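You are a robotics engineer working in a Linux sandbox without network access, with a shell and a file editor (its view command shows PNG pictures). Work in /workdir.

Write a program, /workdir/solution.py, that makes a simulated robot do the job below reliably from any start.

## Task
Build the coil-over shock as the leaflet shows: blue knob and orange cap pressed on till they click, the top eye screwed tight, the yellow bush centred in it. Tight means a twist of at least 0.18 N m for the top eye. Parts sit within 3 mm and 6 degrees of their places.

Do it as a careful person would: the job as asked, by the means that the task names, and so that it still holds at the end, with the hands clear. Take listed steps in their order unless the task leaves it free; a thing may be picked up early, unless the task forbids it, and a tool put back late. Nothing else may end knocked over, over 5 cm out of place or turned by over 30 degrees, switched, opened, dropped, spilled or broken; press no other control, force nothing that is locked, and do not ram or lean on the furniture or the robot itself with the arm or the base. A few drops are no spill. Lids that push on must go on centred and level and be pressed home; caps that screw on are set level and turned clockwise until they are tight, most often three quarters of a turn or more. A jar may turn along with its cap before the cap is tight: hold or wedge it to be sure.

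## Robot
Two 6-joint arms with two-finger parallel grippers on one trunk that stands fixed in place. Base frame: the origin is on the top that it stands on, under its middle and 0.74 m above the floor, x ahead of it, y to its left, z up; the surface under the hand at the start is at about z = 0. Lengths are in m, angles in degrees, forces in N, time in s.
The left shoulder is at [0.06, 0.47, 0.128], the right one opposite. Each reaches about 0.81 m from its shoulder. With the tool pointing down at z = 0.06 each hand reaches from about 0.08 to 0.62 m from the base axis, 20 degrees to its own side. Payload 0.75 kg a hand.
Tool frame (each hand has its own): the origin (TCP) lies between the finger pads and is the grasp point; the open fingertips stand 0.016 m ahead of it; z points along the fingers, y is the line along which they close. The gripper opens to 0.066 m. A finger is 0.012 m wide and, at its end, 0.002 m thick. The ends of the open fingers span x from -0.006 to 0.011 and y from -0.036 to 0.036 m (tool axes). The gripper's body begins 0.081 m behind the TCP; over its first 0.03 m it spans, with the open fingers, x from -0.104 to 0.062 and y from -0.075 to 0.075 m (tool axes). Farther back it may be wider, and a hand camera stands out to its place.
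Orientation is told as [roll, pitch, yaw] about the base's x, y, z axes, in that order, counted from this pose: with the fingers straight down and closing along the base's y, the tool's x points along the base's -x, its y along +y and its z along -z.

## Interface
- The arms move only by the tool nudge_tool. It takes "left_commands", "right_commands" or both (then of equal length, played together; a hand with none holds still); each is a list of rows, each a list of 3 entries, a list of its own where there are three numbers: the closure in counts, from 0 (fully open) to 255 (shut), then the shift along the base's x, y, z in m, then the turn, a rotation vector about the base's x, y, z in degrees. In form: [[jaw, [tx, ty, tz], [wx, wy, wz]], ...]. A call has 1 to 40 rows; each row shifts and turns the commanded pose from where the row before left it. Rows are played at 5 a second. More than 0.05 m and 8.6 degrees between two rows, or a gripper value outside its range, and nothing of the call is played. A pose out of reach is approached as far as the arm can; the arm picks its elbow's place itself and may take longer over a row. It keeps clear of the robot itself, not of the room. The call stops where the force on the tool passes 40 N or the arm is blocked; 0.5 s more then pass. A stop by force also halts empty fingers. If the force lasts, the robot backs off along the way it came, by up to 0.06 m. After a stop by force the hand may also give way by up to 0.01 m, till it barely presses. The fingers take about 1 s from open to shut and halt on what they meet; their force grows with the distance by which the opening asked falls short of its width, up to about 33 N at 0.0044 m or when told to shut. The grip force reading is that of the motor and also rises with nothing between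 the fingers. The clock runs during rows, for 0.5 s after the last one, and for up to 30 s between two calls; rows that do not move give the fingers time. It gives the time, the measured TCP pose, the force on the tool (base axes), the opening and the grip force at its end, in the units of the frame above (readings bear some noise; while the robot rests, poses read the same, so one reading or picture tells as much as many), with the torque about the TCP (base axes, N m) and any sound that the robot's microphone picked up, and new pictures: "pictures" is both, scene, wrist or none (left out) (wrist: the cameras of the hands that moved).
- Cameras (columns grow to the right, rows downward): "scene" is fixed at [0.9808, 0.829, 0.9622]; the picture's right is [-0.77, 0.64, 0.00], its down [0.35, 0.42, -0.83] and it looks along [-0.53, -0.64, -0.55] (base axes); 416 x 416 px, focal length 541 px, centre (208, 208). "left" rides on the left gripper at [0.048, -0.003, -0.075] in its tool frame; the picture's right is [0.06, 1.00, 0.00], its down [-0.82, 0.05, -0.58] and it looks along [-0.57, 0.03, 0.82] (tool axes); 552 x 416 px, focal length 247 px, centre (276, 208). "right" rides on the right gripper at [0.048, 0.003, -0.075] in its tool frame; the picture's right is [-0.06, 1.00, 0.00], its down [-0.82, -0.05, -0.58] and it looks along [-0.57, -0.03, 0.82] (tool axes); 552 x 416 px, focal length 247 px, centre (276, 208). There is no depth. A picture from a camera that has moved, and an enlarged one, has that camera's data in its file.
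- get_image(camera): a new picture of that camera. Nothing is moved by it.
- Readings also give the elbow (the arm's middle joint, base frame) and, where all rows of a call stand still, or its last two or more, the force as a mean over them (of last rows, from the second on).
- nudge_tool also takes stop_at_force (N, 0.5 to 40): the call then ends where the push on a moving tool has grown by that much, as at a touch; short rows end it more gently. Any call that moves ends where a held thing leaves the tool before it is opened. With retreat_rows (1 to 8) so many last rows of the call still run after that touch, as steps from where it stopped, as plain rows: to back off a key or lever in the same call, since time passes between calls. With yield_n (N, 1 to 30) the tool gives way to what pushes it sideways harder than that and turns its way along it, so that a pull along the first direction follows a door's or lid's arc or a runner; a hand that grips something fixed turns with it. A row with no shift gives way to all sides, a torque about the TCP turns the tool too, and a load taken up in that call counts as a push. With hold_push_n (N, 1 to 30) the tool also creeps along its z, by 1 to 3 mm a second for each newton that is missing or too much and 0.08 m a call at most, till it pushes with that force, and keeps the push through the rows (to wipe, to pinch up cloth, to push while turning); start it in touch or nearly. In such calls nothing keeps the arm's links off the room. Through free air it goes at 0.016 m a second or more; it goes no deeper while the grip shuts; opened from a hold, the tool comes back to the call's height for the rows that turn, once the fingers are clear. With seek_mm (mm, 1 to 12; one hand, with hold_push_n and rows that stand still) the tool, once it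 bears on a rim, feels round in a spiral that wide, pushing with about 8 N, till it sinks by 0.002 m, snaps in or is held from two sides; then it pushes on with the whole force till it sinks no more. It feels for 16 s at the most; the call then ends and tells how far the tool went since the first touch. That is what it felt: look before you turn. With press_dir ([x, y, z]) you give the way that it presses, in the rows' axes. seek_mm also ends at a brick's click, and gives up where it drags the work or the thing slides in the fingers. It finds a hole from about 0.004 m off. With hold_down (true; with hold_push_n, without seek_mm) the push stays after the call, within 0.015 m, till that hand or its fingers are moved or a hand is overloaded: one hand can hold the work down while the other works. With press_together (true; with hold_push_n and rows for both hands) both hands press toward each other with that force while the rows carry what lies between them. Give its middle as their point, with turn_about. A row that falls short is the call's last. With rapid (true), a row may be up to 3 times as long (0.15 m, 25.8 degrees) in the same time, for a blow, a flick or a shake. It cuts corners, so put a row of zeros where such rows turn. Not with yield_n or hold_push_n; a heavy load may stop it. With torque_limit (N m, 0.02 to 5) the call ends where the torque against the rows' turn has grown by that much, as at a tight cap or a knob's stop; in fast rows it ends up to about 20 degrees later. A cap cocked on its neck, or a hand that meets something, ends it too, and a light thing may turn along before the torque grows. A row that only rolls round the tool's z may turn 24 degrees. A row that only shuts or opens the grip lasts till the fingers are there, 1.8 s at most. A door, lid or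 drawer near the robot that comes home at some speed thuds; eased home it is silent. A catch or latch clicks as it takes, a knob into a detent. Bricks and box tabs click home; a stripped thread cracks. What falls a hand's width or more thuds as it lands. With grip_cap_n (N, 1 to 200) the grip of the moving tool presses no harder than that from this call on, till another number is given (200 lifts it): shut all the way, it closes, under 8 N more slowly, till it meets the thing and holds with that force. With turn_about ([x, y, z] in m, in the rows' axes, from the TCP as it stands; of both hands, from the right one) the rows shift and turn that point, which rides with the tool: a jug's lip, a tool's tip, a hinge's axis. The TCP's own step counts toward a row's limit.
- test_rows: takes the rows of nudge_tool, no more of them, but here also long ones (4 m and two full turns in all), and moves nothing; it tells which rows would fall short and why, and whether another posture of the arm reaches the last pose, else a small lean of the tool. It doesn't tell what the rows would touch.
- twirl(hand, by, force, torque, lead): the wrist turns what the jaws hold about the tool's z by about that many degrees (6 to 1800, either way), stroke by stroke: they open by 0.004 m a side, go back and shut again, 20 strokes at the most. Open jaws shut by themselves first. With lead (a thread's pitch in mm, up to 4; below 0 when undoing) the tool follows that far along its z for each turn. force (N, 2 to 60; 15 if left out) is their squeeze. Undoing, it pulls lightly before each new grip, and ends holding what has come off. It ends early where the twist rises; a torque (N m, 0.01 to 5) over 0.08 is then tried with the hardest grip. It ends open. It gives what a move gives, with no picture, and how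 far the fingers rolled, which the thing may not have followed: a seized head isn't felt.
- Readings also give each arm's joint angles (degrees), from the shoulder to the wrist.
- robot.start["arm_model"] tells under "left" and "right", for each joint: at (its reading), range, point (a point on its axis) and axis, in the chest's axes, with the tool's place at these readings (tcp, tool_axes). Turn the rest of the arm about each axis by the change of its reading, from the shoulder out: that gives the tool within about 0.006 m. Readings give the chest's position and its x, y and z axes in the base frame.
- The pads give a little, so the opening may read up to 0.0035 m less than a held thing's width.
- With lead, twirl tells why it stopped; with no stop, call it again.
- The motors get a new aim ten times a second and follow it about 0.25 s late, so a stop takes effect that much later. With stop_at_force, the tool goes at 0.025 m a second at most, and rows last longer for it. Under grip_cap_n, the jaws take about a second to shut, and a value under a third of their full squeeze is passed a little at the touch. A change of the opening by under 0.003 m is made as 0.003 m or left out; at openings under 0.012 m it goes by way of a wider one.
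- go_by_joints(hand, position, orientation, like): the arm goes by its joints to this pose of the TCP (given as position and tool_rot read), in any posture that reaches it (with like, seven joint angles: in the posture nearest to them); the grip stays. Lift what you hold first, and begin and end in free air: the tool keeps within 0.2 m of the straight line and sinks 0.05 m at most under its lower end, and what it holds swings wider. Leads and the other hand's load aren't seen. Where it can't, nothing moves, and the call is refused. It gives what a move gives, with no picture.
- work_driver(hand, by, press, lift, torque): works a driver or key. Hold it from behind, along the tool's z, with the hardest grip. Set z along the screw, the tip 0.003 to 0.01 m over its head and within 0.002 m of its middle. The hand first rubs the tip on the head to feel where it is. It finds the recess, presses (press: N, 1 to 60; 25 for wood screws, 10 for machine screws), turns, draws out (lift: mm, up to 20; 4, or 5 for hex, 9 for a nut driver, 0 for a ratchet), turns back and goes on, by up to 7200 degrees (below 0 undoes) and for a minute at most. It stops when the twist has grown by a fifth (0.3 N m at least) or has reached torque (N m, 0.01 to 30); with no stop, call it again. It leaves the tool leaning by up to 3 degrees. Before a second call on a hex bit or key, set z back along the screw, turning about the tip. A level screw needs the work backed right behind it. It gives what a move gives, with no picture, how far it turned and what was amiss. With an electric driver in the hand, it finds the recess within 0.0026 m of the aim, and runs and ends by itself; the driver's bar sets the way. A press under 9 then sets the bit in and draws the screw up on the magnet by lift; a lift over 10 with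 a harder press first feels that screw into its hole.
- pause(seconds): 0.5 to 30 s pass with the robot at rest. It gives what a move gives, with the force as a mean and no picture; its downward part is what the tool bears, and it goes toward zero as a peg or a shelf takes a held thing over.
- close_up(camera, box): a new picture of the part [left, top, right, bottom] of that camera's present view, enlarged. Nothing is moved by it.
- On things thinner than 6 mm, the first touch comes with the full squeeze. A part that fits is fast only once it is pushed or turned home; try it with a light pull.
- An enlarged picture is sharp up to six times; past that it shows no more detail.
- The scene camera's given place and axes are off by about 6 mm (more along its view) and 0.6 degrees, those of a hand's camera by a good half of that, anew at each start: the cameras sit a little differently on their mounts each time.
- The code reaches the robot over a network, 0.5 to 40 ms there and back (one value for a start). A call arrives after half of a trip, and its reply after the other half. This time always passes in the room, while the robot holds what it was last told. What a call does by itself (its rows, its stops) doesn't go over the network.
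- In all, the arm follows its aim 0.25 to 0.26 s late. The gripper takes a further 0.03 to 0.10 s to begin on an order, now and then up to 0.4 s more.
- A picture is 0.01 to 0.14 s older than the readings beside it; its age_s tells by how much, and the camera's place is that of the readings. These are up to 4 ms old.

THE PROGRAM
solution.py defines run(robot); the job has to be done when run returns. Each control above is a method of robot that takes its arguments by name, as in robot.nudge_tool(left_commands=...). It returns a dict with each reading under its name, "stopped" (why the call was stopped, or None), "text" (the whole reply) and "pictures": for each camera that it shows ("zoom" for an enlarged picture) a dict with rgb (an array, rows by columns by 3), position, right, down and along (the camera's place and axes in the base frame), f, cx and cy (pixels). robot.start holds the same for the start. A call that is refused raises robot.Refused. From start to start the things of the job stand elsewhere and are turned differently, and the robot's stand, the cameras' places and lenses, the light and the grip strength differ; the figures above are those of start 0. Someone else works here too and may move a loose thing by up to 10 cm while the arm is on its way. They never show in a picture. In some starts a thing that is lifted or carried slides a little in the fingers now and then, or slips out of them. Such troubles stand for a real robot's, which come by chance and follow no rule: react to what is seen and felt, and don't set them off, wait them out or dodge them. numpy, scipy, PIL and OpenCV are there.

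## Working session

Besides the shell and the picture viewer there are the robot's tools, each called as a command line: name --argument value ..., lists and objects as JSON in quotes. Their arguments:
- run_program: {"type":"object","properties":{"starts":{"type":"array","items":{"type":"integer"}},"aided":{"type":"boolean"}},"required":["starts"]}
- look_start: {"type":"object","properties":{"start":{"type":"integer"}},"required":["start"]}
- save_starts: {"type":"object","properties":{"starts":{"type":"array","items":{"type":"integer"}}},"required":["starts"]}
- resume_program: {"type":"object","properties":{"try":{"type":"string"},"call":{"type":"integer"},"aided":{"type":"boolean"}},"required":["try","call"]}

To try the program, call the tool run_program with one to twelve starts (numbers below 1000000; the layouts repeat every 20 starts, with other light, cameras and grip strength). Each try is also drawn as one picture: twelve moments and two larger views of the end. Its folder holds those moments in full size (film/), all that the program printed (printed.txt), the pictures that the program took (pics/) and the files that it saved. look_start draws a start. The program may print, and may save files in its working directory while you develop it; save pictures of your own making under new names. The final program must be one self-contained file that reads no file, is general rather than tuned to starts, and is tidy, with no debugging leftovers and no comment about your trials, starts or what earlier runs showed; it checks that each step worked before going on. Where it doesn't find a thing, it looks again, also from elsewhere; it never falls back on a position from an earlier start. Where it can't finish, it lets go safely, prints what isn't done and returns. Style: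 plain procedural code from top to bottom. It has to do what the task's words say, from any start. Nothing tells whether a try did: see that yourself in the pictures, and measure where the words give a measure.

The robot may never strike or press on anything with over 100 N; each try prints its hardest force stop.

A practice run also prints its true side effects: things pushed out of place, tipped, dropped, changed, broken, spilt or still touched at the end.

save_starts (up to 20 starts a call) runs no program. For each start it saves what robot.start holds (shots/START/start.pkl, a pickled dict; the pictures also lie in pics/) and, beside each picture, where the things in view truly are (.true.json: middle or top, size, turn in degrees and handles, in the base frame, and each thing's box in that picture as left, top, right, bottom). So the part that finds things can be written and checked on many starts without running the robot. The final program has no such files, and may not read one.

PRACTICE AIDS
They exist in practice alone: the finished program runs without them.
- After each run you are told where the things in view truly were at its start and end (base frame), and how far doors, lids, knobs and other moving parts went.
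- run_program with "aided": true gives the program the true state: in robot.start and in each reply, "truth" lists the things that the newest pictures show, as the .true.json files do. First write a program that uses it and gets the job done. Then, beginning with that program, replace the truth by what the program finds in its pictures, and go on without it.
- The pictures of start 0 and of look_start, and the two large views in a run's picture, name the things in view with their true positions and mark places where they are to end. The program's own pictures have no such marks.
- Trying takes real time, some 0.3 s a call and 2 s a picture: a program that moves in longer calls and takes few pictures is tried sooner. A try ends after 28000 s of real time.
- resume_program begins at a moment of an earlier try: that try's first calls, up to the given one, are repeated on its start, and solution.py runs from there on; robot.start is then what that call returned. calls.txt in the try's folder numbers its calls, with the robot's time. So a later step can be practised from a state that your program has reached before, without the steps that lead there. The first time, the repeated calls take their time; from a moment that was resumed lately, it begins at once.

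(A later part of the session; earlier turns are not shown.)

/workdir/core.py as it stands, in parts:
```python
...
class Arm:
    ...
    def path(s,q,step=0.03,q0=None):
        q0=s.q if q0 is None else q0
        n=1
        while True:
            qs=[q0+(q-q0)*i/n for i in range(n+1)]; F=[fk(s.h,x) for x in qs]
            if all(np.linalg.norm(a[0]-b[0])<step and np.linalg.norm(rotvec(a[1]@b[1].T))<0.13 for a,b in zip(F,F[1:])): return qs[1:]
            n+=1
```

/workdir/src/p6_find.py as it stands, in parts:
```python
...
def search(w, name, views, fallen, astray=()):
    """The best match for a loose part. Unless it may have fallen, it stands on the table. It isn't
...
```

run_program --starts '[100,101,102,103,104,105,107,108,109,110]'

```text
start 100: the program ran to its end; ended at 886 s after 658 calls; force stops 0; side effects: none; picture: runs/053_start100/film.png
truly, at the start (base frame, m): preload ring middle [0.315, -0.33, 0.006], turned 99.0 degrees; thrust seat middle [0.014, 0.165, 0.027], turned 87.0 degrees; helper spring middle [0.149, -0.219, 0.014], turned 95.0 degrees; spring coupler middle [0.198, 0.22, 0.009], turned 73.0 degrees; travel packer middle [0.09, 0.161, 0.025], turned 87.0 degrees; bump cone middle [0.223, -0.31, 0.015], turned 108.0 degrees; main spring middle [0.016, -0.194, 0.051], turned 52.0 degrees; top perch middle [0.148, -0.304, 0.007], turned 74.0 degrees; eye bush middle [0.084, 0.261, 0.032], turned 87.0 degrees; body cap middle [0.258, 0.045, 0.006], turned 125.0 degrees; top eye middle [0.004, 0.265, 0.046], turned 87.0 degrees; adjuster knob middle [0.317, -0.226, 0.008], turned 107.0 degrees
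truly, at the end (base frame, m): preload ring middle [0.13, -0.09, 0.088], turned 16.0 degrees; thrust seat middle [0.13, -0.09, 0.098], turned -133.0 degrees; helper spring middle [0.13, -0.089, 0.112], turned -17.0 degrees; spring coupler middle [0.13, -0.09, 0.13], turned 121.0 degrees; travel packer middle [0.13, -0.09, 0.18], turned 88.0 degrees; bump cone middle [0.13, -0.09, 0.197], turned 18.0 degrees; main spring middle [0.13, -0.09, 0.185], turned 40.0 degrees; top perch middle [0.13, -0.089, 0.237], turned -62.0 degrees; eye bush middle [0.13, -0.09, 0.274], turned -16.0 degrees; body cap middle [0.13, -0.09, 0.171], turned 107.0 degrees; top eye middle [0.13, -0.09, 0.267], turned 165.0 degrees; adjuster knob middle [0.13, -0.005, 0.13], turned 107.0 degrees
The coupler has slipped out of the fingers; looking for it.
The shock is built.

start 101: the program ran to its end; ended at 893 s after 650 calls; force stops 0; side effects: none; picture: runs/053_start101/film.png
truly, at the start (base frame, m): preload ring middle [0.023, 0.236, 0.006], turned -74.0 degrees; thrust seat middle [0.288, -0.255, 0.027], turned -94.0 degrees; helper spring middle [0.103, 0.076, 0.014], turned -70.0 degrees; spring coupler middle [0.036, -0.335, 0.009], turned -103.0 degrees; travel packer middle [0.213, -0.249, 0.025], turned -94.0 degrees; bump cone middle [0.177, 0.298, 0.015], turned -101.0 degrees; main spring middle [0.278, 0.146, 0.051], turned -129.0 degrees; top perch middle [0.161, 0.201, 0.007], turned -119.0 degrees; eye bush middle [0.216, -0.349, 0.032], turned -94.0 degrees; body cap middle [0.131, -0.217, 0.006], turned -110.0 degrees; top eye middle [0.296, -0.356, 0.046], turned -94.0 degrees; adjuster knob middle [0.022, 0.154, 0.008], turned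 -61.0 degrees; spring board middle [0.255, -0.302, 0.014], turned -94.0 degrees; leaflet middle [0.484, -0.042, 0.133], turned -85.0 degrees
truly, at the end (base frame, m): preload ring middle [0.17, -0.01, 0.088], turned 85.0 degrees; thrust seat middle [0.17, -0.01, 0.098], turned 78.0 degrees; helper spring middle [0.17, -0.011, 0.112], turned -62.0 degrees; spring coupler middle [0.17, -0.01, 0.13], turned -72.0 degrees; travel packer middle [0.17, -0.01, 0.18], turned 158.0 degrees; bump cone middle [0.17, -0.01, 0.197], turned 103.0 degrees; main spring middle [0.17, -0.01, 0.185], turned -146.0 degrees; top perch middle [0.17, -0.01, 0.237], turned -128.0 degrees; eye bush middle [0.171, -0.009, 0.274], turned 137.0 degrees; body cap middle [0.17, -0.01, 0.171], turned 11.0 degrees; top eye middle [0.17, -0.01, 0.267], turned -42.0 degrees; adjuster knob middle [0.17, -0.095, 0.13], turned -112.0 degrees; spring board middle [0.254, -0.303, 0.014], turned -94.0 degrees
The shock is built.

start 102: the program ran to its end; ended at 1026 s after 763 calls; force stops 0; side effects: none; picture: runs/053_start102/film.png
truly, at the start (base frame, m): preload ring middle [-0.009, 0.332, 0.006], turned -72.0 degrees; thrust seat middle [0.198, -0.168, 0.027], turned -81.0 degrees; helper spring middle [0.126, 0.14, 0.014], turned -111.0 degrees; spring coupler middle [0.012, -0.301, 0.009], turned -82.0 degrees; travel packer middle [0.123, -0.18, 0.025], turned -81.0 degrees; bump cone middle [0.093, 0.33, 0.015], turned -99.0 degrees; main spring middle [0.189, 0.242, 0.051], turned -104.0 degrees; top perch middle [0.091, 0.251, 0.007], turned -77.0 degrees; eye bush middle [0.15, -0.277, 0.032], turned -81.0 degrees; body cap middle [0.024, -0.162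, 0.006], turned -75.0 degrees; top eye middle [0.229, -0.264, 0.046], turned -81.0 degrees; adjuster knob middle [0.027, 0.104, 0.008], turned -110.0 degrees; leaflet middle [0.416, 0.033, 0.133], turned -97.0 degrees; spring board middle [0.176, -0.222, 0.014], turned -81.0 degrees
truly, at the end (base frame, m): preload ring middle [0.12, 0.04, 0.088], turned -18.0 degrees; thrust seat middle [0.12, 0.04, 0.098], turned 3.0 degrees; helper spring middle [0.119, 0.04, 0.112], turned 172.0 degrees; spring coupler middle [0.12, 0.04, 0.13], turned 1.0 degrees; travel packer middle [0.12, 0.04, 0.18], turned -75.0 degrees; bump cone middle [0.12, 0.04, 0.197], turned 136.0 degrees; main spring middle [0.12, 0.04, 0.185], turned -128.0 degrees; top perch middle [0.12, 0.04, 0.237], turned -125.0 degrees; eye bush middle [0.12, 0.041, 0.274], turned -17.0 degrees; body cap middle [0.12, 0.04, 0.171], turned 165.0 degrees; top eye middle [0.12, 0.04, 0.267], turned -17.0 degrees; adjuster knob middle [0.12, -0.045, 0.13], turned 79.0 degrees; spring board middle [0.176, -0.22, 0.014], turned -81.0 degrees
The shock is built.

start 103: the program ran to its end; ended at 825 s after 596 calls; force stops 0; side effects: none; picture: runs/053_start103/film.png
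truly, at the start (base frame, m): preload ring middle [0.166, 0.216, 0.006], turned -54.0 degrees; thrust seat middle [0.25, -0.12, 0.027], turned -81.0 degrees; helper spring middle [0.275, 0.116, 0.014], turned -81.0 degrees; spring coupler middle [0.003, -0.236, 0.009], turned -123.0 degrees; travel packer middle [0.175, -0.132, 0.025], turned -81.0 degrees; bump cone middle [0.19, 0.418, 0.015], turned -126.0 degrees; main spring middle [0.303, 0.266, 0.051], turned -96.0 degrees; top perch middle [0.164, 0.316, 0.007], turned -104.0 degrees; eye bush middle [0.202, -0.229, 0.032], turned -81.0 degrees; body cap middle [0.028, -0.133, 0.006], turned -94.0 degrees; top eye middle [0.281, -0.216, 0.046], turned -81.0 degrees; adjuster knob middle [0.071, 0.182, 0.008], turned -115.0 degrees; leaflet middle [0.48, 0.054, 0.133], turned -95.0 degrees; spring board middle [0.228, -0.174, 0.014], turned -81.0 degrees
truly, at the end (base frame, m): preload ring middle [0.17, 0.09, 0.088], turned -140.0 degrees; thrust seat middle [0.17, 0.09, 0.098], turned 180.0 degrees; helper spring middle [0.171, 0.09, 0.112], turned -65.0 degrees; spring coupler middle [0.17, 0.09, 0.13], turned -13.0 degrees; travel packer middle [0.17, 0.09, 0.18], turned -79.0 degrees; bump cone middle [0.17, 0.09, 0.197], turned -52.0 degrees; main spring middle [0.169, 0.089, 0.185], turned -138.0 degrees; top perch middle [0.17, 0.09, 0.237], turned 111.0 degrees; eye bush middle [0.17, 0.09, 0.274], turned -22.0 degrees; body cap middle [0.17, 0.09, 0.171], turned -107.0 degrees; top eye middle [0.17, 0.09, 0.267], turned -22.0 degrees; adjuster knob middle [0.17, 0.005, 0.13], turned -152.0 degrees; spring board middle [0.229, -0.174, 0.014], turned -81.0 degrees
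The shock is built.

start 104: the program ran to its end; ended at 854 s after 640 calls; force stops 0; side effects: none; picture: runs/053_start104/film.png
truly, at the start (base frame, m): preload ring middle [0.227, -0.385, 0.006], turned 98.0 degrees; thrust seat middle [0.009, 0.203, 0.027], turned 73.0 degrees; helper spring middle [0.173, -0.185, 0.014], turned 112.0 degrees; spring coupler middle [0.213, 0.246, 0.009], turned 111.0 degrees; travel packer middle [0.082, 0.181, 0.025], turned 73.0 degrees; bump cone middle [0.273, -0.314, 0.015], turned 122.0 degrees; main spring middle [-0.005, -0.226, 0.051], turned 78.0 degrees; top perch middle [0.114, -0.311, 0.007], turned 75.0 degrees; eye bush middle [0.101, 0.28, 0.032], turned 73.0 degrees; body cap middle [0.232, 0.145, 0.006], turned 76.0 degrees; top eye middle [0.024, 0.303, 0.046], turned 73.0 degrees; adjuster knob middle [0.327, -0.184, 0.008], turned 56.0 degrees
truly, at the end (base frame, m): preload ring middle [0.13, -0.09, 0.088], turned 44.0 degrees; thrust seat middle [0.13, -0.09, 0.098], turned -131.0 degrees; helper spring middle [0.129, -0.09, 0.112], turned 14.0 degrees; spring coupler middle [0.13, -0.09, 0.13], turned -140.0 degrees; travel packer middle [0.13, -0.09, 0.18], turned 75.0 degrees; bump cone middle [0.13, -0.09, 0.197], turned -62.0 degrees; main spring middle [0.13, -0.09, 0.185], turned 57.0 degrees; top perch middle [0.13, -0.09, 0.237], turned -58.0 degrees; eye bush middle [0.13, -0.09, 0.274], turned 162.0 degrees; body cap middle [0.13, -0.09, 0.171], turned 61.0 degrees; top eye middle [0.13, -0.09, 0.267], turned 162.0 degrees; adjuster knob middle [0.13, -0.005, 0.13], turned 64.0 degrees
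The shock is built.

start 105: the program ran to its end; ended at 1142 s after 835 calls; force stops 0; side effects: none; picture: runs/053_start105/film.png
truly, at the start (base frame, m): preload ring middle [0.023, 0.229, 0.006], turned -64.0 degrees; thrust seat middle [0.274, -0.269, 0.027], turned -109.0 degrees; helper spring middle [0.194, 0.127, 0.014], turned -63.0 degrees; spring coupler middle [0.012, -0.337, 0.009], turned -103.0 degrees; travel packer middle [0.202, -0.243, 0.025], turned -109.0 degrees; bump cone middle [0.142, 0.311, 0.015], turned -64.0 degrees; main spring middle [0.231, 0.246, 0.051], turned -90.0 degrees; top perch middle [0.153, 0.234, 0.007], turned -77.0 degrees; eye bush middle [0.179, -0.341, 0.032], turned -109.0 degrees; body cap middle [-0.004, -0.209, 0.006], turned -111.0 degrees; top eye middle [0.255, -0.368, 0.046], turned -109.0 degrees; spring board middle [0.229, -0.306, 0.014], turned -109.0 degrees; leaflet middle [0.483, -0.031, 0.133], turned -97.0 degrees
truly, at the end (base frame, m): preload ring middle [0.17, -0.01, 0.088], turned -175.0 degrees; thrust seat middle [0.17, -0.01, 0.098], turned -13.0 degrees; helper spring middle [0.171, -0.011, 0.112], turned 56.0 degrees; spring coupler middle [0.17, -0.01, 0.13], turned 85.0 degrees; travel packer middle [0.17, -0.01, 0.18], turned 124.0 degrees; bump cone middle [0.17, -0.01, 0.197], turned 174.0 degrees; main spring middle [0.17, -0.01, 0.185], turned -110.0 degrees; top perch middle [0.17, -0.01, 0.237], turned -86.0 degrees; eye bush middle [0.17, -0.009, 0.274], turned -24.0 degrees; body cap middle [0.17, -0.01, 0.171], turned 156.0 degrees; top eye middle [0.17, -0.01, 0.267], turned 157.0 degrees; adjuster knob middle [0.17, -0.095, 0.13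], turned -128.0 degrees; spring board middle [0.229, -0.306, 0.014], turned -109.0 degrees
The eye has slipped out of the fingers; looking for it.
The shock is built.

start 107: the program ran to its end; ended at 965 s after 704 calls; force stops 0; side effects: none; picture: runs/053_start107/film.png
truly, at the start (base frame, m): preload ring middle [0.024, 0.302, 0.006], turned -63.0 degrees; thrust seat middle [0.227, -0.191, 0.027], turned -91.0 degrees; helper spring middle [0.147, 0.172, 0.014], turned -70.0 degrees; spring coupler middle [0.054, -0.278, 0.009], turned -78.0 degrees; travel packer middle [0.151, -0.189, 0.025], turned -91.0 degrees; bump cone middle [0.265, 0.311, 0.015], turned -122.0 degrees; main spring middle [0.265, 0.203, 0.051], turned -109.0 degrees; top perch middle [0.178, 0.265, 0.007], turned -88.0 degrees; eye bush middle [0.16, -0.29, 0.032], turned -91.0 degrees; body cap middle [0.003, -0.156, 0.006], turned -97.0 degrees; top eye middle [0.24, -0.291, 0.046], turned -91.0 degrees; adjuster knob middle [0.037, 0.102, 0.008], turned -127.0 degrees; leaflet middle [0.465, 0.121, 0.133], turned -84.0 degrees; spring board middle [0.196, -0.24, 0.014], turned -91.0 degrees
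truly, at the end (base frame, m): preload ring middle [0.17, 0.04, 0.088], turned -150.0 degrees; thrust seat middle [0.17, 0.04, 0.098], turned 9.0 degrees; helper spring middle [0.17, 0.039, 0.112], turned -154.0 degrees; spring coupler middle [0.17, 0.04, 0.13], turned 21.0 degrees; travel packer middle [0.17, 0.04, 0.18], turned -81.0 degrees; bump cone middle [0.17, 0.04, 0.197], turned -115.0 degrees; main spring middle [0.169, 0.04, 0.185], turned -136.0 degrees; top perch middle [0.17, 0.04, 0.237], turned -106.0 degrees; eye bush middle [0.17, 0.04, 0.274], turned 51.0 degrees; body cap middle [0.17, 0.04, 0.171], turned -8.0 degrees; top eye middle [0.17, 0.04, 0.267], turned 52.0 degrees; adjuster knob middle [0.17, -0.045, 0.13], turned 175.0 degrees; spring board middle [0.196, -0.241, 0.014], turned -91.0 degrees
The eye has slipped out of the fingers; looking for it.
The shock is built.

start 108: the program ran to its end; ended at 982 s after 718 calls; force stops 0; side effects: none; picture: runs/053_start108/film.png
truly, at the start (base frame, m): preload ring middle [0.031, 0.326, 0.006], turned -87.0 degrees; thrust seat middle [0.281, -0.161, 0.027], turned -81.0 degrees; helper spring middle [0.041, 0.11, 0.014], turned -114.0 degrees; spring coupler middle [-0.002, -0.273, 0.009], turned -101.0 degrees; travel packer middle [0.206, -0.173, 0.025], turned -81.0 degrees; bump cone middle [0.034, 0.246, 0.015], turned -88.0 degrees; main spring middle [0.361, 0.277, 0.051], turned -68.0 degrees; top perch middle [0.187, 0.21, 0.007], turned -77.0 degrees; eye bush middle [0.233, -0.27, 0.032], turned -81.0 degrees; body cap middle [-0.002, -0.179, 0.006], turned -115.0 degrees; top eye middle [0.312, -0.257, 0.046], turned -81.0 degrees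; adjuster knob middle [0.128, 0.137, 0.008], turned -123.0 degrees; leaflet middle [0.481, -0.004, 0.133], turned -86.0 degrees; spring board middle [0.259, -0.215, 0.014], turned -81.0 degrees
truly, at the end (base frame, m): preload ring middle [0.17, 0.04, 0.088], turned 83.0 degrees; thrust seat middle [0.17, 0.04, 0.098], turned 159.0 degrees; helper spring middle [0.17, 0.039, 0.112], turned -96.0 degrees; spring coupler middle [0.17, 0.04, 0.13], turned 100.0 degrees; bump cone middle [0.17, 0.04, 0.197], turned -175.0 degrees; main spring middle [0.17, 0.04, 0.185], turned -108.0 degrees; top perch middle [0.17, 0.04, 0.237], turned -97.0 degrees; eye bush middle [0.17, 0.04, 0.274], turned 40.0 degrees; top eye middle [0.17, 0.04, 0.267], turned -140.0 degrees; adjuster knob middle [0.17, -0.045, 0.13], turned -140.0 degrees; spring board middle [0.26, -0.215, 0.014], turned -81.0 degrees
The eye has slipped out of the fingers; looking for it.
The shock is built.

start 109: the program ran to its end; ended at 830 s after 605 calls; force stops 0; side effects: none; picture: runs/053_start109/film.png
truly, at the start (base frame, m): preload ring middle [0.263, -0.304, 0.006], turned 95.0 degrees; thrust seat middle [0.099, 0.181, 0.027], turned 110.0 degrees; helper spring middle [0.289, -0.116, 0.014], turned 61.0 degrees; spring coupler middle [0.366, 0.237, 0.009], turned 99.0 degrees; travel packer middle [0.171, 0.207, 0.025], turned 110.0 degrees; bump cone middle [0.204, -0.394, 0.015], turned 85.0 degrees; main spring middle [0.079, -0.195, 0.051], turned 80.0 degrees; top perch middle [0.178, -0.29, 0.007], turned 116.0 degrees; eye bush middle [0.125, 0.297, 0.032], turned 110.0 degrees; body cap middle [0.256, 0.151, 0.006], turned 122.0 degrees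; top eye middle [0.05, 0.269, 0.046], turned 110.0 degrees; adjuster knob middle [0.171, -0.121, 0.008], turned 77.0 degrees; spring board middle [0.11, 0.238, 0.014], turned 110.0 degrees
truly, at the end (base frame, m): preload ring middle [0.18, -0.04, 0.088], turned -100.0 degrees; thrust seat middle [0.18, -0.04, 0.098], turned -145.0 degrees; helper spring middle [0.18, -0.039, 0.112], turned 80.0 degrees; spring coupler middle [0.18, -0.04, 0.13], turned 55.0 degrees; bump cone middle [0.18, -0.04, 0.197], turned -86.0 degrees; main spring middle [0.18, -0.04, 0.185], turned 67.0 degrees; top perch middle [0.18, -0.039, 0.237], turned -91.0 degrees; eye bush middle [0.18, -0.041, 0.274], turned 4.0 degrees; body cap middle [0.18, -0.04, 0.171], turned 101.0 degrees; top eye middle [0.18, -0.04, 0.267], turned 3.0 degrees; adjuster knob middle [0.18, 0.045, 0.13], turned 171.0 degrees; spring board middle [0.11, 0.238, 0.014], turned 110.0 degrees
The shock is built.

start 110: the program ran to its end; ended at 883 s after 652 calls; force stops 0; side effects: none; picture: runs/053_start110/film.png
truly, at the start (base frame, m): preload ring middle [0.255, -0.313, 0.006], turned 120.0 degrees; thrust seat middle [0.072, 0.159, 0.027], turned 93.0 degrees; helper spring middle [0.141, -0.196, 0.014], turned 124.0 degrees; spring coupler middle [0.233, 0.272, 0.009], turned 73.0 degrees; travel packer middle [0.148, 0.163, 0.025], turned 93.0 degrees; bump cone middle [0.192, -0.404, 0.015], turned 76.0 degrees; main spring middle [0.052, -0.286, 0.051], turned 54.0 degrees; top perch middle [0.283, -0.181, 0.007], turned 87.0 degrees; eye bush middle [0.132, 0.262, 0.032], turned 93.0 degrees; body cap middle [0.237, 0.025, 0.006], turned 117.0 degrees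; top eye middle [0.052, 0.258, 0.046], turned 93.0 degrees; adjuster knob middle [0.14, -0.297, 0.008], turned 75.0 degrees
truly, at the end (base frame, m): preload ring middle [0.13, -0.09, 0.088], turned -61.0 degrees; thrust seat middle [0.13, -0.09, 0.098], turned -137.0 degrees; helper spring middle [0.131, -0.09, 0.112], turned 42.0 degrees; spring coupler middle [0.13, -0.09, 0.13], turned 170.0 degrees; travel packer middle [0.13, -0.09, 0.18], turned 89.0 degrees; bump cone middle [0.13, -0.09, 0.197], turned 99.0 degrees; main spring middle [0.129, -0.09, 0.185], turned -75.0 degrees; top perch middle [0.13, -0.09, 0.237], turned 110.0 degrees; eye bush middle [0.13, -0.09, 0.274], turned 178.0 degrees; body cap middle [0.13, -0.09, 0.171], turned 103.0 degrees; top eye middle [0.13, -0.09, 0.267], turned 178.0 degrees; adjuster knob middle [0.13, -0.005, 0.13], turned -2.0 degrees
The shock is built.
```

```bash
cd /workdir; ls runs/053_start107; head -5 runs/053_start107/calls.txt | cut -c1-250; for s in 105 107 108; do echo == $s; grep -n "grip_cap_n" runs/053_start$s/calls.txt | wc -l; done; sed -n 470,530p runs/053_start107/calls.txt | cut -c1-140
```

```text
calls.txt
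film
film.png
pics
printed.txt
solution.py
1 0.7 s go_by_joints
2 2.5 s go_by_joints
3 3.2 s go_by_joints
4 3.2 s get_image
5 3.4 s close_up
== 105
0
== 107
0
== 108
0
470 556.9 s get_image
471 558.2 s nudge_tool
472 559.1 s nudge_tool
473 561.3 s nudge_tool
474 563.5 s nudge_tool
475 565.9 s nudge_tool
476 567.6 s nudge_tool
477 569.6 s nudge_tool
478 571.1 s nudge_tool
479 572.4 s go_by_joints
480 573.6 s go_by_joints
481 574.8 s go_by_joints
482 574.8 s close_up
483 576.1 s go_by_joints
484 577.3 s go_by_joints
485 577.4 s close_up
486 578.9 s go_by_joints
487 578.9 s close_up
488 591.0 s nudge_tool
489 592.6 s go_by_joints
490 592.6 s close_up
491 593.9 s go_by_joints
492 595.2 s go_by_joints
493 595.2 s close_up
494 596.6 s go_by_joints
495 596.6 s close_up
496 607.1 s nudge_tool
497 608.4 s go_by_joints
498 609.6 s go_by_joints
499 609.7 s get_image
500 611.1 s nudge_tool
501 611.2 s get_image
502 612.5 s nudge_tool
503 613.4 s nudge_tool
504 614.3 s nudge_tool
505 616.5 s nudge_tool
506 618.4 s nudge_tool
507 618.5 s get_image
508 619.9 s go_by_joints
509 621.6 s go_by_joints
510 623.2 s go_by_joints
511 624.4 s go_by_joints
512 624.4 s get_image
513 625.9 s nudge_tool
514 626.8 s nudge_tool
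515 628.3 s nudge_tool
516 630.1 s nudge_tool
517 632.0 s nudge_tool
518 634.0 s nudge_tool
519 635.0 s go_by_joints
520 635.1 s get_image
521 636.5 s nudge_tool
522 636.5 s get_image
523 637.8 s nudge_tool
524 638.8 s nudge_tool
525 640.9 s nudge_tool
526 642.9 s nudge_tool
527 642.9 s get_image
528 644.5 s go_by_joints
529 645.7 s go_by_joints
530 647.2 s go_by_joints
```

```bash
cd /workdir && cat > tmp/sheet.py <<'EOF'
import sys,glob,os,cv2,numpy as np
d,a,b=sys.argv[1],int(sys.argv[2]),int(sys.argv[3])
fs=[f for f in sorted(glob.glob(d+'/pics/*.png'),key=lambda f:int(os.path.basename(f).split('_')[0])) if a<=int(os.path.basename(f).split('_')[0])<=b]
ims=[]
for f in fs[:24]:
    im=cv2.imread(f)
    if 'left' in f or 'right' in f: im=im[::-1,::-1].copy()
    im=cv2.resize(im,(260,210),interpolation=cv2.INTER_AREA); cv2.putText(im,os.path.basename(f)[:-4],(3,15),0,0.5,(0,255,255),1); ims.append(im)
while len(ims)%6: ims.append(ims[0]*0)
cv2.imwrite(sys.argv[4],np.vstack([np.hstack(ims[i:i+6]) for i in range(0,len(ims),6)])); print(len(fs))
EOF
ls runs/053_start107/pics/*.png | sed 's/.*\///' | tail -60 | tr '\n' ' '; python3 tmp/sheet.py runs/053_start107 490 600 tmp/v.png
```

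```text
447_left.png 448_zoom.png 452_left.png 453_zoom.png 456_left.png 457_zoom.png 463_zoom.png 464_left.png 469_left.png 471_left.png 482_left.png 485_left.png 486_zoom.png 488_left.png 489_zoom.png 495_left.png 496_zoom.png 501_zoom.png 502_left.png 510_right.png 512_right.png 525_zoom.png 528_zoom.png 530_zoom.png 533_zoom.png 536_zoom.png 538_zoom.png 543_right.png 545_right.png 551_right.png 556_right.png 564_right.png 566_right.png 572_right.png 576_right.png 577_zoom.png 579_right.png 580_zoom.png 583_right.png 584_zoom.png 588_zoom.png 589_right.png 592_zoom.png 596_left.png 598_left.png 707_zoom.png 712_right.png 714_right.png 720_right.png 726_right.png 728_zoom.png 730_right.png 731_zoom.png 735_right.png 736_zoom.png 740_zoom.png 741_right.png 745_right.png 753_zoom.png 754_right.png 30
```

View /workdir/tmp/v.png

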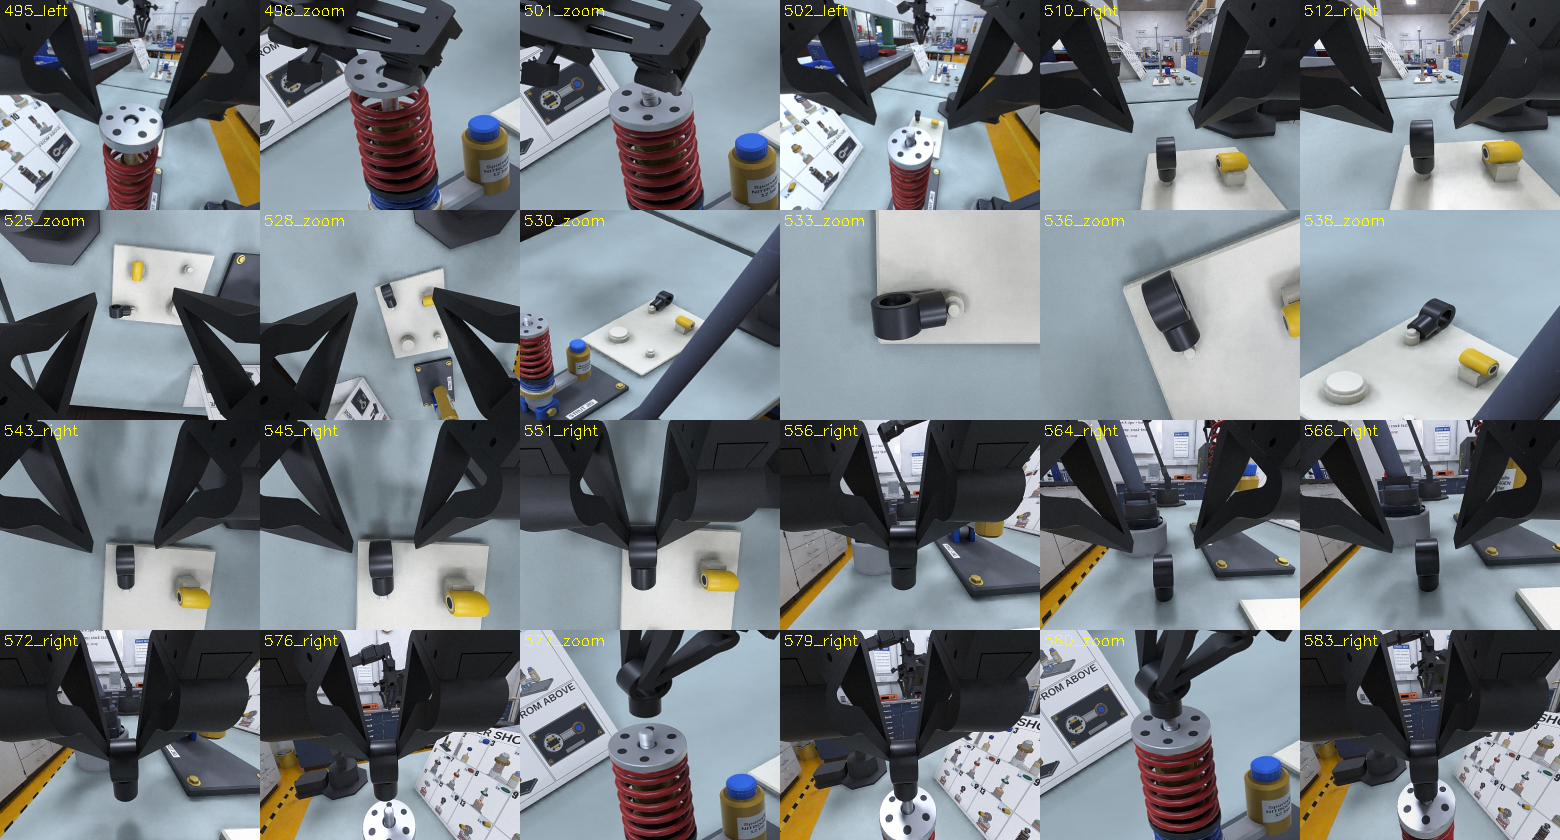

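```bash
cd /workdir && for s in 105 108; do ls runs/053_start$s/pics/*.png | sed 's/.*\///' | tail -75 | tr '\n' ' '; echo; echo; done
```

```text
518_left.png 523_left.png 528_left.png 529_zoom.png 533_left.png 534_zoom.png 538_left.png 539_zoom.png 545_zoom.png 546_left.png 551_left.png 553_left.png 560_left.png 564_left.png 565_zoom.png 568_left.png 569_zoom.png 573_left.png 574_zoom.png 578_zoom.png 579_left.png 589_right.png 591_right.png 605_zoom.png 608_zoom.png 610_zoom.png 614_zoom.png 617_zoom.png 619_zoom.png 623_right.png 628_zoom.png 631_zoom.png 633_zoom.png 637_zoom.png 640_zoom.png 642_zoom.png 647_right.png 649_right.png 654_right.png 664_right.png 677_zoom.png 680_zoom.png 683_zoom.png 687_zoom.png 690_zoom.png 694_zoom.png 699_right.png 701_right.png 707_right.png 710_right.png 711_zoom.png 713_right.png 714_zoom.png 721_right.png 722_zoom.png 726_zoom.png 727_right.png 728_zoom.png 733_right.png 735_right.png 844_zoom.png 849_right.png 851_right.png 859_right.png 863_right.png 864_zoom.png 867_right.png 868_zoom.png 871_right.png 872_zoom.png 876_zoom.png 877_right.png 881_right.png 888_zoom.png 889_right.png 

451_left.png 456_left.png 460_left.png 461_zoom.png 465_left.png 466_zoom.png 469_left.png 470_zoom.png 477_zoom.png 478_left.png 482_left.png 484_left.png 491_left.png 495_left.png 496_zoom.png 498_left.png 499_zoom.png 501_left.png 503_zoom.png 508_zoom.png 509_left.png 515_right.png 517_right.png 523_right.png 532_zoom.png 535_zoom.png 537_zoom.png 540_zoom.png 543_zoom.png 545_zoom.png 552_right.png 554_right.png 559_right.png 566_right.png 573_zoom.png 576_zoom.png 580_zoom.png 584_zoom.png 587_zoom.png 590_zoom.png 594_right.png 596_right.png 603_right.png 607_right.png 617_right.png 619_right.png 625_right.png 628_right.png 629_zoom.png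 631_right.png 632_zoom.png 635_right.png 636_zoom.png 643_right.png 644_zoom.png 648_zoom.png 649_right.png 652_zoom.png 656_left.png 658_left.png 727_zoom.png 731_right.png 733_right.png 741_right.png 745_right.png 746_zoom.png 748_right.png 749_zoom.png 752_right.png 753_zoom.png 757_zoom.png 758_right.png 763_right.png 768_zoom.png 769_right.png 
```

```bash
cd /workdir && python3 tmp/sheet.py runs/053_start105 585 710 tmp/v105.png; python3 tmp/sheet.py runs/053_start108 510 628 tmp/v108.png
```

```text
29
27
```

View /workdir/tmp/v105.png

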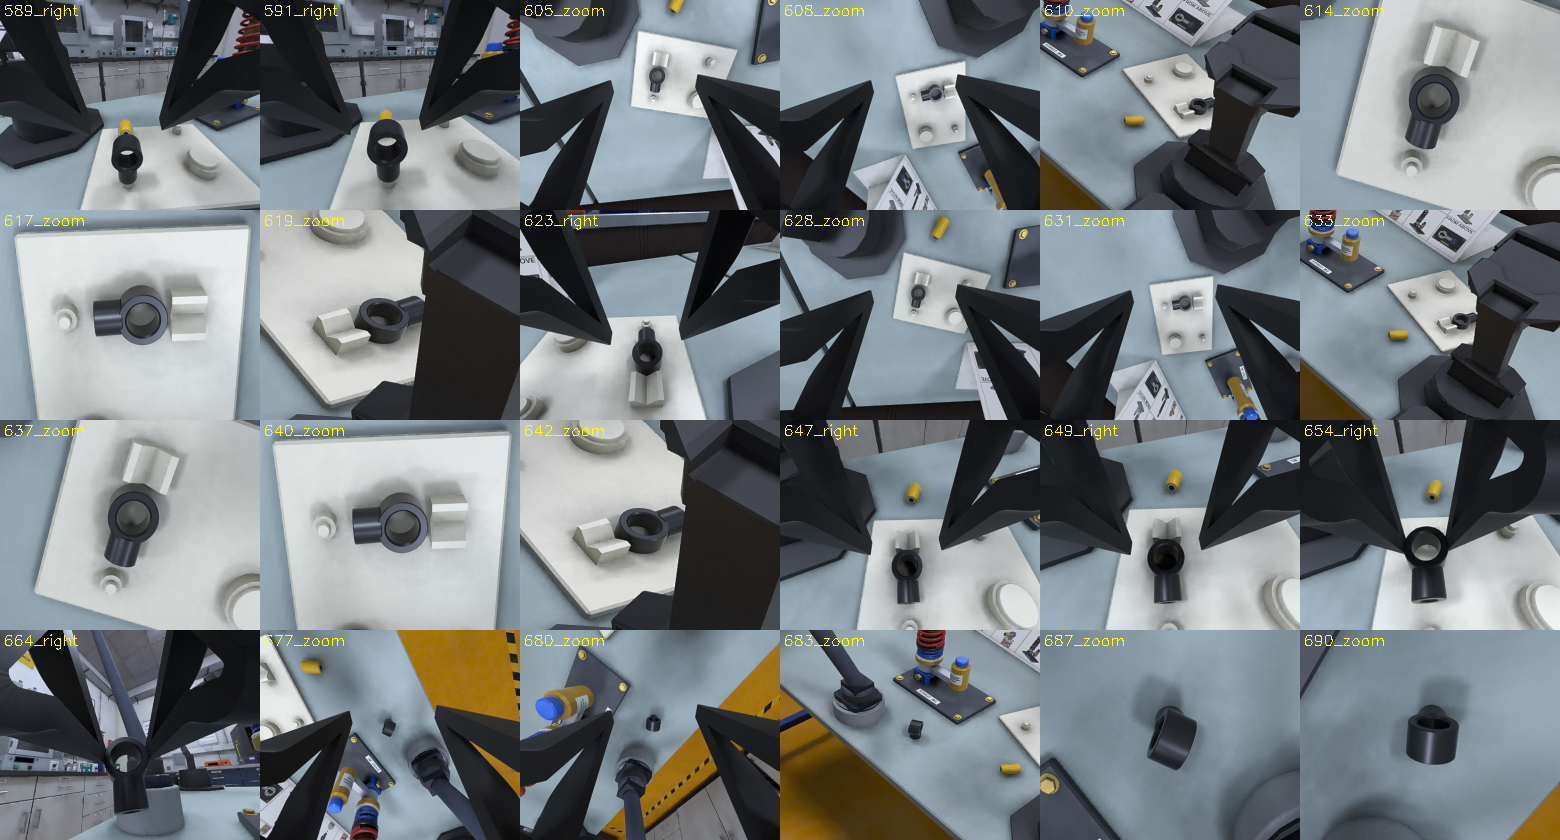

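View /workdir/tmp/v108.png

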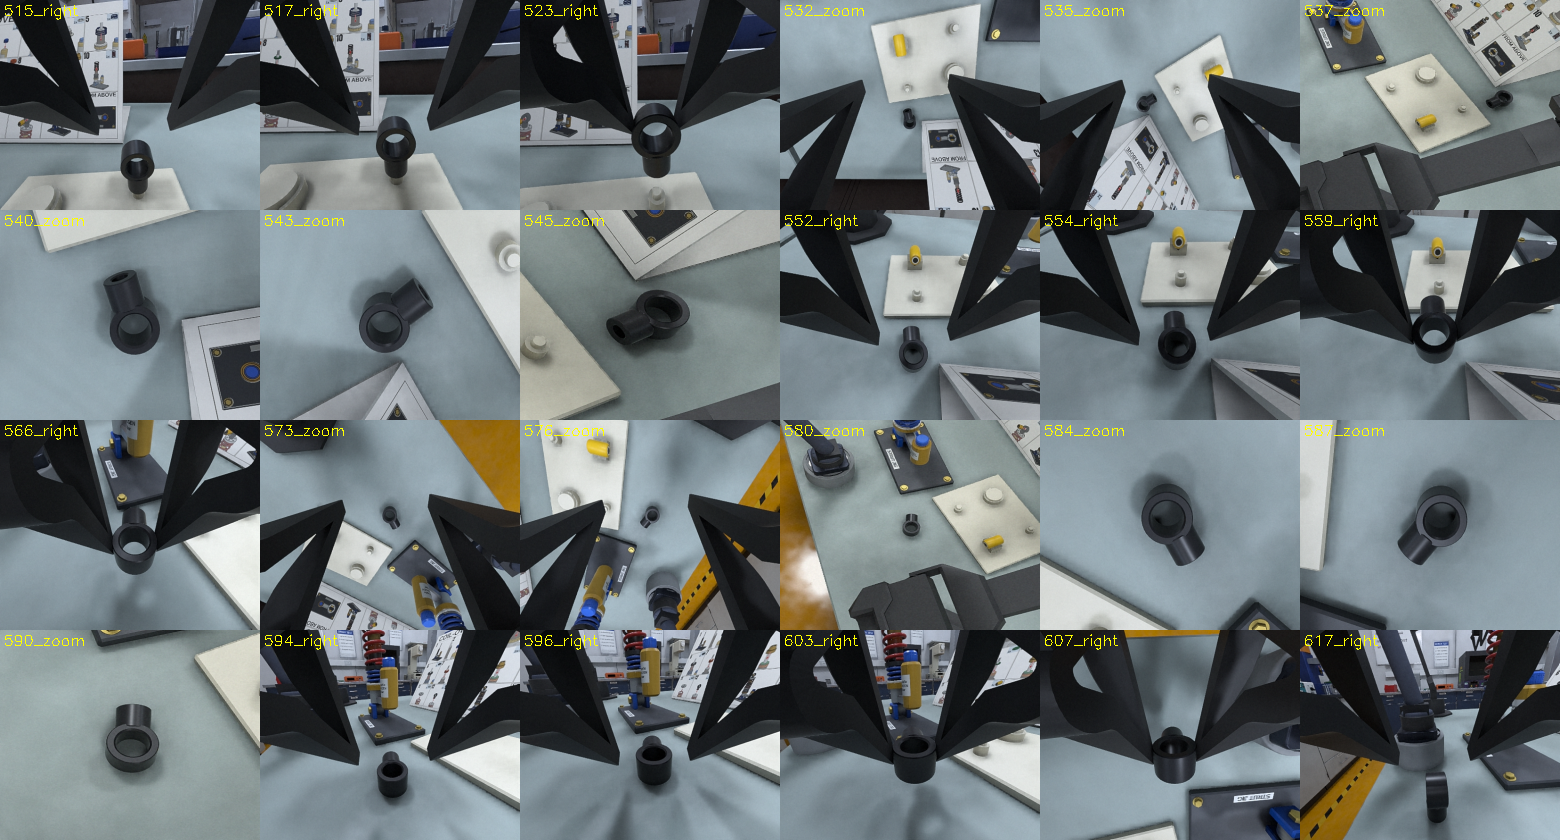

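```bash
cd /workdir && cat > tmp/t35.py <<'EOF'
import glob,re,collections,numpy as np
tot=collections.Counter(); lost=collections.defaultdict(list)
for d in sorted(glob.glob('runs/0[2-5]*_start*')):
    try: log=open(d+'/log.txt').read(); raw=open(d+'/raw.txt').read().split('\n')
    except: continue
    W={}
    for l in raw:
        m=re.match(r'c(\d+) (\S+)',l)
        if m:
            a=[re.search(h+r'_width: (\S+)',l) for h in ('left','right')]
            if all(a): W[int(m[1])]=(m[2],float(a[0][1]),float(a[1][1]))
    for m in re.finditer(r'c(\d+) gripped (\w+) ([\d.]+)',log):
        c,name,g=int(m[1]),m[2],float(m[3])
        if c not in W or g<0.008: continue
        h=1 if abs(W[c][1]-g)<abs(W[c][2]-g) else 2
        tot[name]+=1
        for k in range(c+1,c+80):
            if k not in W: continue
            if W[k][h]>g+0.006: break
            if W[k][h]<g-0.006: lost[name].append('%s+%d%s(%d)'%(d[5:].replace('start',''),k-c,W[k][0][0],g*1e3)); break
for n in tot: print(n,tot[n],len(lost[n]),' '.join(lost[n]))
EOF
python3 tmp/t35.py; sed -n 88,101p src/p1_shapes.py; sed -n 116,128p src/p1_shapes.py
```

```text
eye 65 1 037_46+1n(31)
bush 99 0 
knob 172 0 
ring 88 3 034_35+4g(54) 038_1+1n(54) 043_81+6g(54)
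seat 112 4 035_21+7g(53) 038_1+1n(53) 041_11+1n(53) 042_8+6g(53)
helper 82 1 038_1+1n(50)
coupler 128 0 
cap 106 1 041_11+6g(33)
packer 70 0 
cone 89 1 030_5+19n(16)
spring 102 3 037_45+4g(54) 039_76+1n(54) 039_76+1n(54)
perch 76 0 

# For each part, in the leaflet's order: the arm that mounts it and the tilt of the fingers. Then,
# in millimetres: its radius and height, its width in the grip, the height of the fingertips above
# its foot, and the radius of the peg on which it is kept; and the levels of its foot where its way
# gets narrow, where it rests unforced, and when it is home.
PARTS = {name: dict(arm=arm, tilt=tilt * DEG, **dict(zip(
    ('radius', 'height', 'width', 'low', 'peg', 'ledge', 'rest', 'level'), np.array(sizes) * MM)))
    for name, arm, tilt, *sizes in [
        ('knob', 'far', 30, 12, 15, 24, 4, 0, 131.5, 123.5, 122.6),
        ('ring', 'near', 50, 28, 12, 55.8, 3, 0, 165.5, 82.6, 82.6),
        ('seat', 'far', 45, 27.5, 9, 55, -2.5, 20, 165.5, 94.6, 94.6),
        ('helper', 'near', 45, 26, 28, 52, 10, 0, 165.5, 98.6, 98.6),
        ('coupler', 'far', 45, 27.5, 18, 55, 5.5, 0, 165.5, 121.6, 121.6),
        ('cap', 'far', 35, 17, 12, 34, 3, 0, 252.3, 166, 165.4),

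FINGERTIP = np.array([[-1, 0, 15.5], [11, 0, 15.5]]) * MM
FINGER_LINES = np.array([[[10.3, 0, 14.5], [-0.3, 0, 14.8]], [[-0.7, 0, 13.5], [-7.3, 0, -24]],
                         [[10.3, 0, 13], [16.5, 11.8, -16.3]], [[9.4, 0, -21.5], [13.8, 0, -37.8]]])
FINGER_SOLIDS = [
    block(np.r_[grid([-1.5, 11.5], [-0.3, 2], [15.5]), grid([-15, 23], [-0.3, 24], [-45]),
                grid([-15, 23], [-0.3, 24], [-70])]),
    block(np.r_[grid([20, 29], [-0.3, 34], [-46]), grid([20, 36], [-0.3, 34], [-57, -70])]),
]
MIRROR = np.diag([1.0, -1, 1, 1])


def middle_of(name, T):
```

```bash
cd /workdir && cmp solution.py old/final_053.py; cat > solution.py <<'EOF'
def run(robot):
    s = robot.start
    print(s['right_width'], s['right_gripper_force'], s['right_position'], s['right_tool_rot'], s['right_ft_force'])
    robot.get_image(camera='right')
    for i in range(7):
        r = robot.nudge_tool(right_commands=[[255, [0, 0, 0.006], [0, 0, 0]]])
        print(r['time_s'], r['right_width'], r['right_gripper_force'], r['right_position'], r['right_ft_force'], [l for l in r['text'].split('\n') if 'heard' in l])
        robot.get_image(camera='right')
EOF
sed -n 468,478p runs/053_start107/calls.txt
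```

```text
468 555.4 s get_image
469 556.9 s nudge_tool
470 556.9 s get_image
471 558.2 s nudge_tool
472 559.1 s nudge_tool
473 561.3 s nudge_tool
474 563.5 s nudge_tool
475 565.9 s nudge_tool
476 567.6 s nudge_tool
477 569.6 s nudge_tool
478 571.1 s nudge_tool
```

resume_program --try "053_start107" --call 474

```text
start 107: the program ran to its end; ended at 569 s after 15 calls; force stops 0; side effects: none; picture: runs/054_start107/film.png
truly, at the start (base frame, m): preload ring middle [0.024, 0.302, 0.006], turned -63.0 degrees; thrust seat middle [0.227, -0.191, 0.027], turned -91.0 degrees; helper spring middle [0.147, 0.172, 0.014], turned -70.0 degrees; spring coupler middle [0.054, -0.278, 0.009], turned -78.0 degrees; travel packer middle [0.151, -0.189, 0.025], turned -91.0 degrees; bump cone middle [0.265, 0.311, 0.015], turned -122.0 degrees; main spring middle [0.265, 0.203, 0.051], turned -109.0 degrees; top perch middle [0.178, 0.265, 0.007], turned -88.0 degrees; eye bush middle [0.16, -0.29, 0.032], turned -91.0 degrees; body cap middle [0.003, -0.156, 0.006], turned -97.0 degrees; top eye middle [0.24, -0.291, 0.046], turned -91.0 degrees; adjuster knob middle [0.037, 0.102, 0.008], turned -127.0 degrees; leaflet middle [0.465, 0.121, 0.133], turned -84.0 degrees; spring board middle [0.196, -0.24, 0.014], turned -91.0 degrees
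truly, at the end (base frame, m): preload ring middle [0.17, 0.04, 0.088], turned -150.0 degrees; thrust seat middle [0.17, 0.04, 0.099], turned 9.0 degrees; helper spring middle [0.17, 0.039, 0.112], turned -154.0 degrees; spring coupler middle [0.17, 0.04, 0.13], turned 21.0 degrees; bump cone middle [0.17, 0.04, 0.197], turned -115.0 degrees; main spring middle [0.169, 0.04, 0.185], turned -136.0 degrees; top perch middle [0.17, 0.04, 0.238], turned -106.0 degrees; eye bush middle [0.16, -0.291, 0.032], turned -91.0 degrees; top eye middle [0.242, -0.321, 0.025], turned -86.0 degrees; adjuster knob middle [0.17, -0.045, 0.13], turned 175.0 degrees; spring board middle [0.196, -0.241, 0.014], turned -91.0 degrees
0.0 25.8 [0.2342, -0.2986, 0.101] [-3.9, -34.6, -92.1] [1.5, 4.2, 1.7]
564.3 0.0 25.6 [0.2332, -0.3004, 0.1025] [-0.9, -1.2, -4.2] []
565.1 0.0 26.1 [0.2331, -0.3004, 0.1064] [-0.2, 0.4, -5.0] []
565.9 0.0 25.8 [0.2336, -0.2999, 0.1126] [0.7, -0.1, -4.9] []
566.6 0.0 26.1 [0.2332, -0.3003, 0.1186] [0.1, -0.3, -5.5] []
567.4 0.0 25.8 [0.2339, -0.2995, 0.1245] [-0.6, -0.5, -5.2] []
568.2 0.0 25.9 [0.2338, -0.2991, 0.1302] [-0.2, 0.2, -3.9] []
568.9 0.0 25.9 [0.2336, -0.2993, 0.137] [1.1, 0.3, -3.8] []
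```

resume_program --try "053_start107" --call 473

```text
start 107: the program ran to its end; ended at 567 s after 15 calls; force stops 0; side effects: none; picture: runs/055_start107/film.png
truly, at the start (base frame, m): preload ring middle [0.024, 0.302, 0.006], turned -63.0 degrees; thrust seat middle [0.227, -0.191, 0.027], turned -91.0 degrees; helper spring middle [0.147, 0.172, 0.014], turned -70.0 degrees; spring coupler middle [0.054, -0.278, 0.009], turned -78.0 degrees; travel packer middle [0.151, -0.189, 0.025], turned -91.0 degrees; bump cone middle [0.265, 0.311, 0.015], turned -122.0 degrees; main spring middle [0.265, 0.203, 0.051], turned -109.0 degrees; top perch middle [0.178, 0.265, 0.007], turned -88.0 degrees; eye bush middle [0.16, -0.29, 0.032], turned -91.0 degrees; body cap middle [0.003, -0.156, 0.006], turned -97.0 degrees; top eye middle [0.24, -0.291, 0.046], turned -91.0 degrees; adjuster knob middle [0.037, 0.102, 0.008], turned -127.0 degrees; leaflet middle [0.465, 0.121, 0.133], turned -84.0 degrees; spring board middle [0.196, -0.24, 0.014], turned -91.0 degrees
truly, at the end (base frame, m): preload ring middle [0.17, 0.04, 0.088], turned -150.0 degrees; thrust seat middle [0.17, 0.04, 0.099], turned 9.0 degrees; helper spring middle [0.17, 0.039, 0.112], turned -154.0 degrees; spring coupler middle [0.17, 0.04, 0.13], turned 21.0 degrees; bump cone middle [0.17, 0.04, 0.197], turned -115.0 degrees; main spring middle [0.169, 0.04, 0.185], turned -136.0 degrees; top perch middle [0.17, 0.04, 0.238], turned -106.0 degrees; eye bush middle [0.16, -0.291, 0.032], turned -91.0 degrees; top eye middle [0.276, -0.358, 0.011], turned 147.0 degrees; adjuster knob middle [0.17, -0.045, 0.13], turned 175.0 degrees; spring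 board middle [0.196, -0.241, 0.014], turned -91.0 degrees
0.0195 33.2 [0.2343, -0.2998, 0.0688] [-3.7, -34.9, -92.4] [4.6, 5.7, 0.2]
562.0 0.0195 33.0 [0.2335, -0.3007, 0.0719] [1.7, 2.5, -4.8] []
562.8 0.0195 32.7 [0.2327, -0.3026, 0.0777] [0.6, -0.4, -6.3] []
563.6 0.0195 32.9 [0.2328, -0.3021, 0.0829] [-0.2, -0.2, -7.4] []
564.4 0.016 0.0 [0.2331, -0.3018, 0.09] [0.3, -0.2, -4.5] []
565.3 0.0 25.5 [0.2331, -0.3018, 0.0911] [-1.4, -2.5, -0.1] []
566.0 0.0 26.0 [0.2322, -0.303, 0.0932] [-0.3, -1.7, -3.1] []
566.8 0.0 25.8 [0.2325, -0.303, 0.0969] [-1.5, -1.7, -4.9] []
```

```bash
cd /workdir && cp old/final_053.py solution.py && python3 tmp/sheet.py runs/055_start107 0 900 tmp/v.png
```

```text
8
```

View /workdir/tmp/v.png

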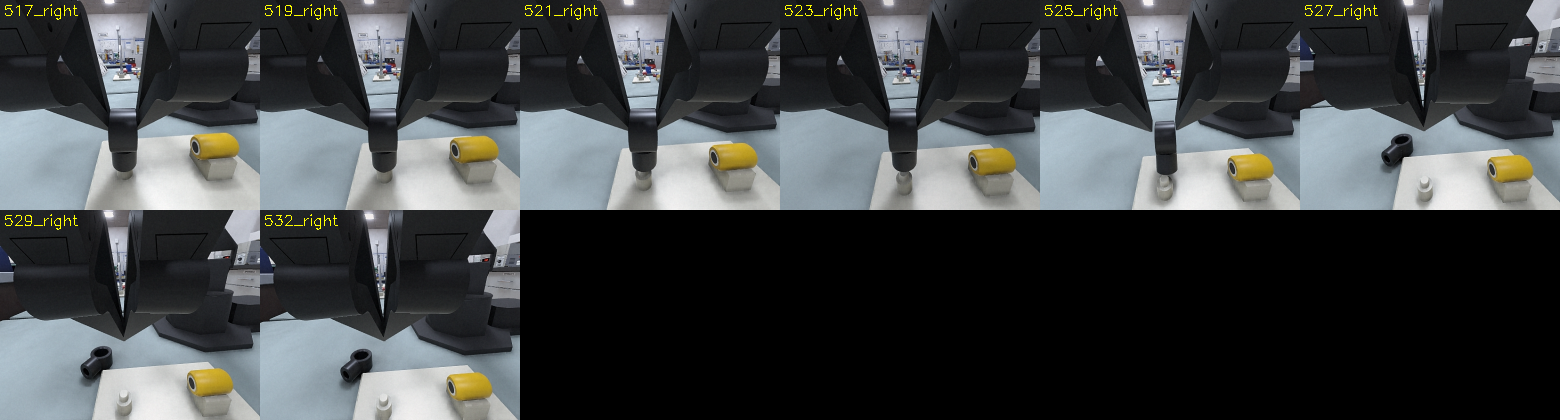

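```bash
cd /workdir && cmp solution.py old/final_053.py && echo restored
```

```text
restored
```

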